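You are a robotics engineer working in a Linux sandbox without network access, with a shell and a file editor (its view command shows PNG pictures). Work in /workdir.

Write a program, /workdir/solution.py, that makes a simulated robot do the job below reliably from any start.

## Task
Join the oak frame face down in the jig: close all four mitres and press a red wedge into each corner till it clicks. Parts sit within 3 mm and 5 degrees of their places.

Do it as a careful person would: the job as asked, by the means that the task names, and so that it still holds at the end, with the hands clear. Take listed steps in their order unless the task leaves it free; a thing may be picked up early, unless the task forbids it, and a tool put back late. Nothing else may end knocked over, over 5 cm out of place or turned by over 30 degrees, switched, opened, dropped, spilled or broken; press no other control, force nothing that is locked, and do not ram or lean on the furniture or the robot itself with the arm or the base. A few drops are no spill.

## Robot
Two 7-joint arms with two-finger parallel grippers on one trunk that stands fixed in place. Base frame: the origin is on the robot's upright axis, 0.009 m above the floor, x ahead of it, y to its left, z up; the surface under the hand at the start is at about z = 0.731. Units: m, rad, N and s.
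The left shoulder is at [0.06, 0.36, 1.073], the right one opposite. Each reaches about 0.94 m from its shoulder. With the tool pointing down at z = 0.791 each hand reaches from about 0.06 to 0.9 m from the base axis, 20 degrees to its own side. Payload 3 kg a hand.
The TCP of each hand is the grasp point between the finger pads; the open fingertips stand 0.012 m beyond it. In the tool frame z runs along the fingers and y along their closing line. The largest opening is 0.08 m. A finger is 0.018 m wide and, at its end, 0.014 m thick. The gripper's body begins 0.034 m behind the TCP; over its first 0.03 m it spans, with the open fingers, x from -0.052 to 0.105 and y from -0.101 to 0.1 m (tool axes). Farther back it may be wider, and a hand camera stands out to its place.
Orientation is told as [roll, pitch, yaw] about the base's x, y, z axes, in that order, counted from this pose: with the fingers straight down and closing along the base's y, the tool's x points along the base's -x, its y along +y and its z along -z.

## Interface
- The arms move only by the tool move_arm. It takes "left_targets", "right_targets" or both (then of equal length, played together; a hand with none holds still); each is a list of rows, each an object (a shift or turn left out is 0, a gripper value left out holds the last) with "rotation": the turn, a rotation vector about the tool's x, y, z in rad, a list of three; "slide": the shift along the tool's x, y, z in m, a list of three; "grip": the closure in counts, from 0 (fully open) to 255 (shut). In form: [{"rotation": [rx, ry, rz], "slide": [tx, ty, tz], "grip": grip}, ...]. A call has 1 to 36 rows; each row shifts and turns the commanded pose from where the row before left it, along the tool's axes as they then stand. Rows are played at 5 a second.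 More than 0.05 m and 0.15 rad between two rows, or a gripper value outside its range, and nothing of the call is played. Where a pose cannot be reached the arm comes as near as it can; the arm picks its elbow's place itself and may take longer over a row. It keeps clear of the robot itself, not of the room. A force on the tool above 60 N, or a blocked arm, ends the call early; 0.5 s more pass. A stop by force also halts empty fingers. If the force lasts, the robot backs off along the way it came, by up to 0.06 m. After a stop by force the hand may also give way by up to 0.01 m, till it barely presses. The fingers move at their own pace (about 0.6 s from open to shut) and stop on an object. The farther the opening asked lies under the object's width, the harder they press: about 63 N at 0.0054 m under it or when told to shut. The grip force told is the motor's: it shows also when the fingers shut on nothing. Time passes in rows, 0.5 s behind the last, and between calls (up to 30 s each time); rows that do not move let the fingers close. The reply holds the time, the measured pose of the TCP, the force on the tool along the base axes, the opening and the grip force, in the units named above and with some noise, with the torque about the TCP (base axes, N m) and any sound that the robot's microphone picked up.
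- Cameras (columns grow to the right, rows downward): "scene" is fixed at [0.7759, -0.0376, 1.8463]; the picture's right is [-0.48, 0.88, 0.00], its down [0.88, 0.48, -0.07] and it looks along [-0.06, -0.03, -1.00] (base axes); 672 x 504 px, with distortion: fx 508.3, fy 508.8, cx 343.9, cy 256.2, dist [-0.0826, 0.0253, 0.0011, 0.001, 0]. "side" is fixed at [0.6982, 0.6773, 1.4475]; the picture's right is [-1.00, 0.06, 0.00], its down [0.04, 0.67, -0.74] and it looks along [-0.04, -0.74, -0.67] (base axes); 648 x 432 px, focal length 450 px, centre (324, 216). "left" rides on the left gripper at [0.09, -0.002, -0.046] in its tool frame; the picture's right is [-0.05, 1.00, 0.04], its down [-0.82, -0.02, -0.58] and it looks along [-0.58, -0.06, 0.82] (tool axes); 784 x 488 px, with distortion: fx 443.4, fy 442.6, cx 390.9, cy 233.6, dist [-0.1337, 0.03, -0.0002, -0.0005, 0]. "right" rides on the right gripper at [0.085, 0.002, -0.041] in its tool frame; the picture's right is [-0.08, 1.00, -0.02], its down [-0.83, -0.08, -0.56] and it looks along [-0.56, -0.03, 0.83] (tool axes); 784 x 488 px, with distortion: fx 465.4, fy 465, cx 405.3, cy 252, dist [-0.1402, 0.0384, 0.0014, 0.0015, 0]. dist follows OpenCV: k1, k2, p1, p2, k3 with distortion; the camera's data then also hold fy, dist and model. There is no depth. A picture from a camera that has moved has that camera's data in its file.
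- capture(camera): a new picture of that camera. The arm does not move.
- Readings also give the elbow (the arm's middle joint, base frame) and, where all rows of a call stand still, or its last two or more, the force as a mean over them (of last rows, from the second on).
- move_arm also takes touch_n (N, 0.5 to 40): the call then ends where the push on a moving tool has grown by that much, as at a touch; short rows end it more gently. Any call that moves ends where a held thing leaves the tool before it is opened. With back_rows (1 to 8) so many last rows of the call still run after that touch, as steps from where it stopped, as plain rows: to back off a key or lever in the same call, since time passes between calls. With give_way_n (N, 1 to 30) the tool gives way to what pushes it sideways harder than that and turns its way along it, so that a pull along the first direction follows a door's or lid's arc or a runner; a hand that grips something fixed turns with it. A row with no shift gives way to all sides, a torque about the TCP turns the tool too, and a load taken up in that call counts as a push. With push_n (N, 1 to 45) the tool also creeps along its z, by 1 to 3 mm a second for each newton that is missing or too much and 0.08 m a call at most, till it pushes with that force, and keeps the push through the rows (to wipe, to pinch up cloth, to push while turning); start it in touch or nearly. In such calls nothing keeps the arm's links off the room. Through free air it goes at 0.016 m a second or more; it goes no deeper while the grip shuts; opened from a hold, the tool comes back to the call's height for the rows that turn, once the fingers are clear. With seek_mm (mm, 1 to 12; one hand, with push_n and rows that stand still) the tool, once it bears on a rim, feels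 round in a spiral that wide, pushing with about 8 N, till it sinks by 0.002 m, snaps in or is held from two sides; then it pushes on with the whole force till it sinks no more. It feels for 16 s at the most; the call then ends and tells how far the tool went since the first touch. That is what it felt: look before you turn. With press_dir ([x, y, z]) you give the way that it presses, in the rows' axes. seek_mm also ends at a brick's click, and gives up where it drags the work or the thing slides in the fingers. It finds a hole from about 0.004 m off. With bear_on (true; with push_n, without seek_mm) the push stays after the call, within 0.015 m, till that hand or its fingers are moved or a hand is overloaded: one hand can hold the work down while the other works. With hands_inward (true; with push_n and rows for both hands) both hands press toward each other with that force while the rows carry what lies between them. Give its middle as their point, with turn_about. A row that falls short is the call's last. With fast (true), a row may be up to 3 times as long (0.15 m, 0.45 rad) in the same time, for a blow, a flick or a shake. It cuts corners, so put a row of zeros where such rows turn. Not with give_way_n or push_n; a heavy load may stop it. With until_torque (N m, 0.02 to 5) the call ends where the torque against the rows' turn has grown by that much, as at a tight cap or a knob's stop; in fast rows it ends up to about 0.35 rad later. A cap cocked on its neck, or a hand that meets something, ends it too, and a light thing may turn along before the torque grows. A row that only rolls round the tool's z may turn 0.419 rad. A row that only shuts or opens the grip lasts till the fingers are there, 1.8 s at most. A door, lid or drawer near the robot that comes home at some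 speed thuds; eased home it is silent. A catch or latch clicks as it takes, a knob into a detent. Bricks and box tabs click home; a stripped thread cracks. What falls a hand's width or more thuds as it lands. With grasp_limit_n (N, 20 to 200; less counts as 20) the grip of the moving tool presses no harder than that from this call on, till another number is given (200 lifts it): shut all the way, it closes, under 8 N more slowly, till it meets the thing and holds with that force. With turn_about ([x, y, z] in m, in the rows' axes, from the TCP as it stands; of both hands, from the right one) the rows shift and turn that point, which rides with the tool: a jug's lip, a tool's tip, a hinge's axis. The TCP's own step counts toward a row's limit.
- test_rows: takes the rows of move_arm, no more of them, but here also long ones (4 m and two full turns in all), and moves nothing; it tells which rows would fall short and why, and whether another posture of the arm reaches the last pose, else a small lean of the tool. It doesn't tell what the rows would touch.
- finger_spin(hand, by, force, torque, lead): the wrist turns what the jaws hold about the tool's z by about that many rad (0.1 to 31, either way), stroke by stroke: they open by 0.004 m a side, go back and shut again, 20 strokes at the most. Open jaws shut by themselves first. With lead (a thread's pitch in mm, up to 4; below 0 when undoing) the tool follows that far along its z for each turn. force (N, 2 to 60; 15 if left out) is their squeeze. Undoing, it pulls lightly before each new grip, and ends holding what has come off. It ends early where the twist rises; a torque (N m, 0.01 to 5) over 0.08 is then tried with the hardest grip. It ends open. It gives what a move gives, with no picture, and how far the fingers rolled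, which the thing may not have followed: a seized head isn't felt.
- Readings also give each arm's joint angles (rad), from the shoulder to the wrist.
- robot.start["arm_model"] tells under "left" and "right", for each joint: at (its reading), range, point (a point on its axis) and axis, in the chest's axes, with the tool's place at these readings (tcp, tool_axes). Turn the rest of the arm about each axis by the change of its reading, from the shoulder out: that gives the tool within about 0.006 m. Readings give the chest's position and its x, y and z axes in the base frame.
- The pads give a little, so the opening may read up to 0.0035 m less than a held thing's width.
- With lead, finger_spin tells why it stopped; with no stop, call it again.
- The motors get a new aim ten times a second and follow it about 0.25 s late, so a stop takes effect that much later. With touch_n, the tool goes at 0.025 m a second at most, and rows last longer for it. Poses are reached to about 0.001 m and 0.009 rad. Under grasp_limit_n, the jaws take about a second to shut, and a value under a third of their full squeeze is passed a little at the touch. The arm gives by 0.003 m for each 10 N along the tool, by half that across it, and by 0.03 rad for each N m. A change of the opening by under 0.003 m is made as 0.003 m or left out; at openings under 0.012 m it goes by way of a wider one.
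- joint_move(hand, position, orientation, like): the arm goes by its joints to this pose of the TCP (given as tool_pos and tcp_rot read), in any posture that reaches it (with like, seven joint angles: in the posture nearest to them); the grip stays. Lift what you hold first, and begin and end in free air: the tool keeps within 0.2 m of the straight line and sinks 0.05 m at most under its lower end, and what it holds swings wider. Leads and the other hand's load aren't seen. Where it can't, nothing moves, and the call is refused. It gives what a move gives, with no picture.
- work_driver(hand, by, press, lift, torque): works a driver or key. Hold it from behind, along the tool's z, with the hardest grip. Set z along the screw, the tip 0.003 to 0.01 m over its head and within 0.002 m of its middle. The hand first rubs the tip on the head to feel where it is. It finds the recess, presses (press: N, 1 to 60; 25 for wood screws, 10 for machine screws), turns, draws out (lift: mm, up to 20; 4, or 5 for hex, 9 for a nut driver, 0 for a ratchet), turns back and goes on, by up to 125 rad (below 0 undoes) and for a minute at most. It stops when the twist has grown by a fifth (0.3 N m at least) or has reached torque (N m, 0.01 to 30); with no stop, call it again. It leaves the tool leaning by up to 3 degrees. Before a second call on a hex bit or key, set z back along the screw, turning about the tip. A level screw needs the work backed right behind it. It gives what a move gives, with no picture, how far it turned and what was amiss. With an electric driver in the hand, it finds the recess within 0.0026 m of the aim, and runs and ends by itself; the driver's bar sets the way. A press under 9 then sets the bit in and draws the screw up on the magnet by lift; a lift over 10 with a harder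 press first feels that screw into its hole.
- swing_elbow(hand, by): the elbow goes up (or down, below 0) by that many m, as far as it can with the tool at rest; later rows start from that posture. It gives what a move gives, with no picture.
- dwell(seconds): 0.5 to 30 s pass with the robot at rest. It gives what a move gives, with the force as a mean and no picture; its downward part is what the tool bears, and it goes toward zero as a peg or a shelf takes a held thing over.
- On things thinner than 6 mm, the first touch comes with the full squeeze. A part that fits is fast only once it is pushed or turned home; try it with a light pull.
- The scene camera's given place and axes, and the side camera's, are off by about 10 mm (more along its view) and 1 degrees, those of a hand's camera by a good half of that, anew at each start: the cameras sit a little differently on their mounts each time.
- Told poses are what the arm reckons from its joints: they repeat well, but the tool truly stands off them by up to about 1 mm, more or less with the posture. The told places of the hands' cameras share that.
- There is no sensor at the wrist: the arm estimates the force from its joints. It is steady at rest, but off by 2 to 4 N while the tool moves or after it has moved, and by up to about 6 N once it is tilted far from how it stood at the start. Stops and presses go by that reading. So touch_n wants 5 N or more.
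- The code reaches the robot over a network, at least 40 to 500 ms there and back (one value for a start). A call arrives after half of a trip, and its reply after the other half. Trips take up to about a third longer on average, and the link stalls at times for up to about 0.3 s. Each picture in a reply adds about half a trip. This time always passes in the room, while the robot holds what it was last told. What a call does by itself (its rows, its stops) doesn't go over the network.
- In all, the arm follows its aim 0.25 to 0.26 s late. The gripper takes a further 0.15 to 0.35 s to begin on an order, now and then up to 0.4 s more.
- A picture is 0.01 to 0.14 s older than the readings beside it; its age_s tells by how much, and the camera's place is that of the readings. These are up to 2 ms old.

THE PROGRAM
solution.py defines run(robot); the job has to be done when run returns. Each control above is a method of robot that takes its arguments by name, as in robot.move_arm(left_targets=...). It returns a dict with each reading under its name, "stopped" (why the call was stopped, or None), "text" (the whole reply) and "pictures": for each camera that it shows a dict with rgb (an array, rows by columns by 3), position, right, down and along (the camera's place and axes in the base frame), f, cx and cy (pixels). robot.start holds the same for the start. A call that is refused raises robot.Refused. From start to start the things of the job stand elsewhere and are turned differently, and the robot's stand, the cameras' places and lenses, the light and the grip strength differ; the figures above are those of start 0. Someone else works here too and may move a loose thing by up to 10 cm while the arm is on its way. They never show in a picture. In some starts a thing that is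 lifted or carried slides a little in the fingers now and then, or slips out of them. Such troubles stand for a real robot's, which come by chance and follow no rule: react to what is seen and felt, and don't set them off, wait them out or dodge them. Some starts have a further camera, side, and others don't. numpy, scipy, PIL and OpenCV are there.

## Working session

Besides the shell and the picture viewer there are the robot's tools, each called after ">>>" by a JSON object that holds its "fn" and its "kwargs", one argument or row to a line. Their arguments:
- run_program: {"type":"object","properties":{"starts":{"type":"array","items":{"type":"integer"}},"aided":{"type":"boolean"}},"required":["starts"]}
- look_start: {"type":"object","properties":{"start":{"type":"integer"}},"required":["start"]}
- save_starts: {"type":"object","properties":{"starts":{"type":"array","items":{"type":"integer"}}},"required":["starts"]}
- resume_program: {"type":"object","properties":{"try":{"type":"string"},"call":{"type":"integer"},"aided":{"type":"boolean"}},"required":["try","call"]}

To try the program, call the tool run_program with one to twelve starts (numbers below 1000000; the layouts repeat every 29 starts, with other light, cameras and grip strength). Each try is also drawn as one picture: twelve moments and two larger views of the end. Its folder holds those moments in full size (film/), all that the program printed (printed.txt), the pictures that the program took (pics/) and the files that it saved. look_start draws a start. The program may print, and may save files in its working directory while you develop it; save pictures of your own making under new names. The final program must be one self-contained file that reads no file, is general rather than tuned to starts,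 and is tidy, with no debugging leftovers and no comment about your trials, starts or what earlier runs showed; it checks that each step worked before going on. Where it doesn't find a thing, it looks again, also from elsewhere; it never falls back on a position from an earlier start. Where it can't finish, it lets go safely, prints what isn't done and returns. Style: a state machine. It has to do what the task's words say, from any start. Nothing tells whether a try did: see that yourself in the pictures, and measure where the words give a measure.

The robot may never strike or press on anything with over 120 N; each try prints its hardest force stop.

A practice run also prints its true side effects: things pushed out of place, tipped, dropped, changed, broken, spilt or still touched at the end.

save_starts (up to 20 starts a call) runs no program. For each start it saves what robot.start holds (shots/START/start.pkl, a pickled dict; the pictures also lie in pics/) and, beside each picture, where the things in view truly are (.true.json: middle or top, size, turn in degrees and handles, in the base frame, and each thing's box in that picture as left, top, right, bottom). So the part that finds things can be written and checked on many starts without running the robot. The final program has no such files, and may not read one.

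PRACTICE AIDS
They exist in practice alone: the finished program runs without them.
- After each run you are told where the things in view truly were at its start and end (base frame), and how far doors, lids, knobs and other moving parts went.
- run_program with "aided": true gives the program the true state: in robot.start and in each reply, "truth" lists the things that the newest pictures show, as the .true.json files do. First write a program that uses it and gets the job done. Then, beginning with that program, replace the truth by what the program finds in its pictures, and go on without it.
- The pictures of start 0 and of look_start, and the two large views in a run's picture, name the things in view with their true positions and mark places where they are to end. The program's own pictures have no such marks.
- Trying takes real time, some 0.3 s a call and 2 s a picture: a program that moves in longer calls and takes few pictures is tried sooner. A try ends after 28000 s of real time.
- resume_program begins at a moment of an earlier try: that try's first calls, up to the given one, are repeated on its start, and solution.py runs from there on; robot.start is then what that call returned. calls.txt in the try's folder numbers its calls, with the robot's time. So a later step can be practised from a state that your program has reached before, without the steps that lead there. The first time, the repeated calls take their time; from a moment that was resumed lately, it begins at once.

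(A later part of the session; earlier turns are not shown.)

View /workdir/view/p.png

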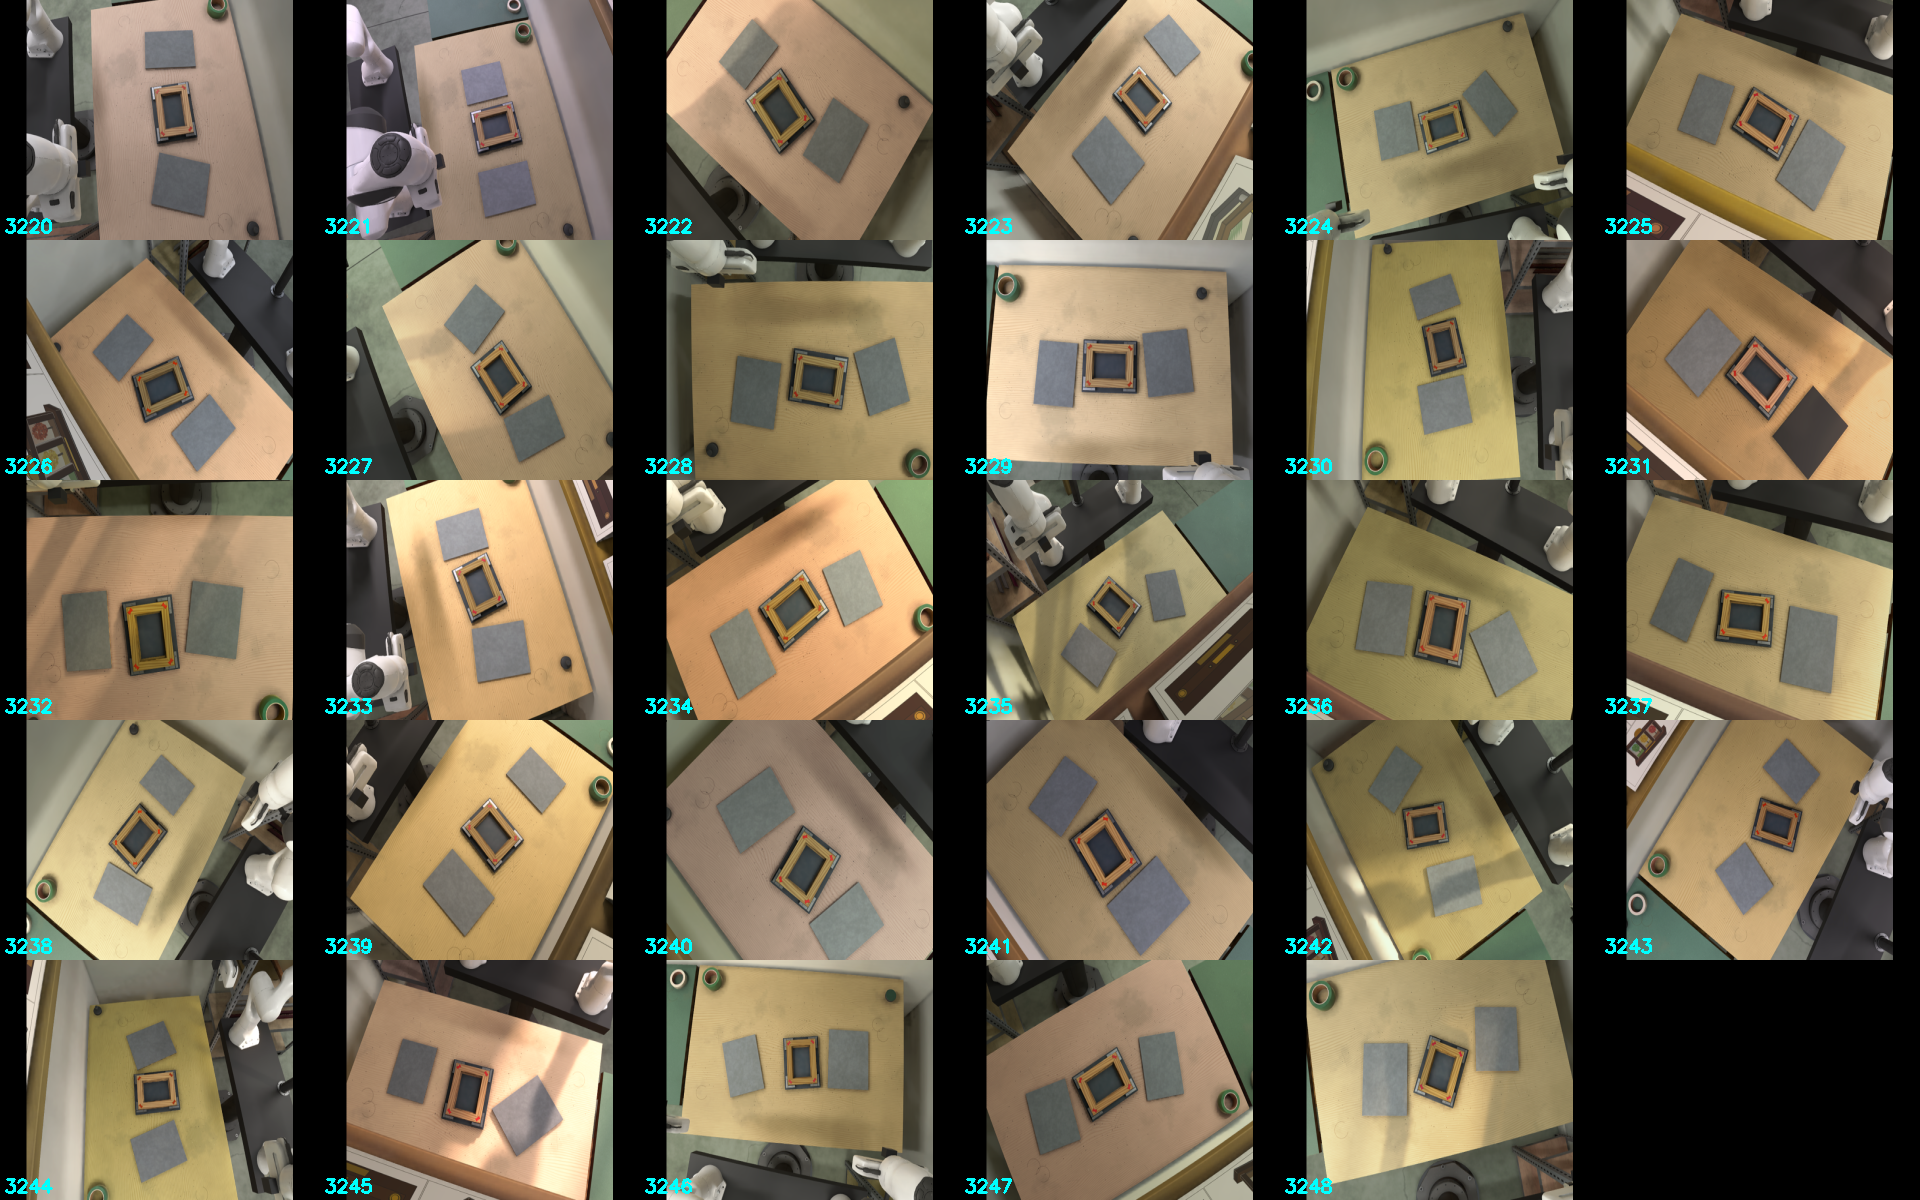

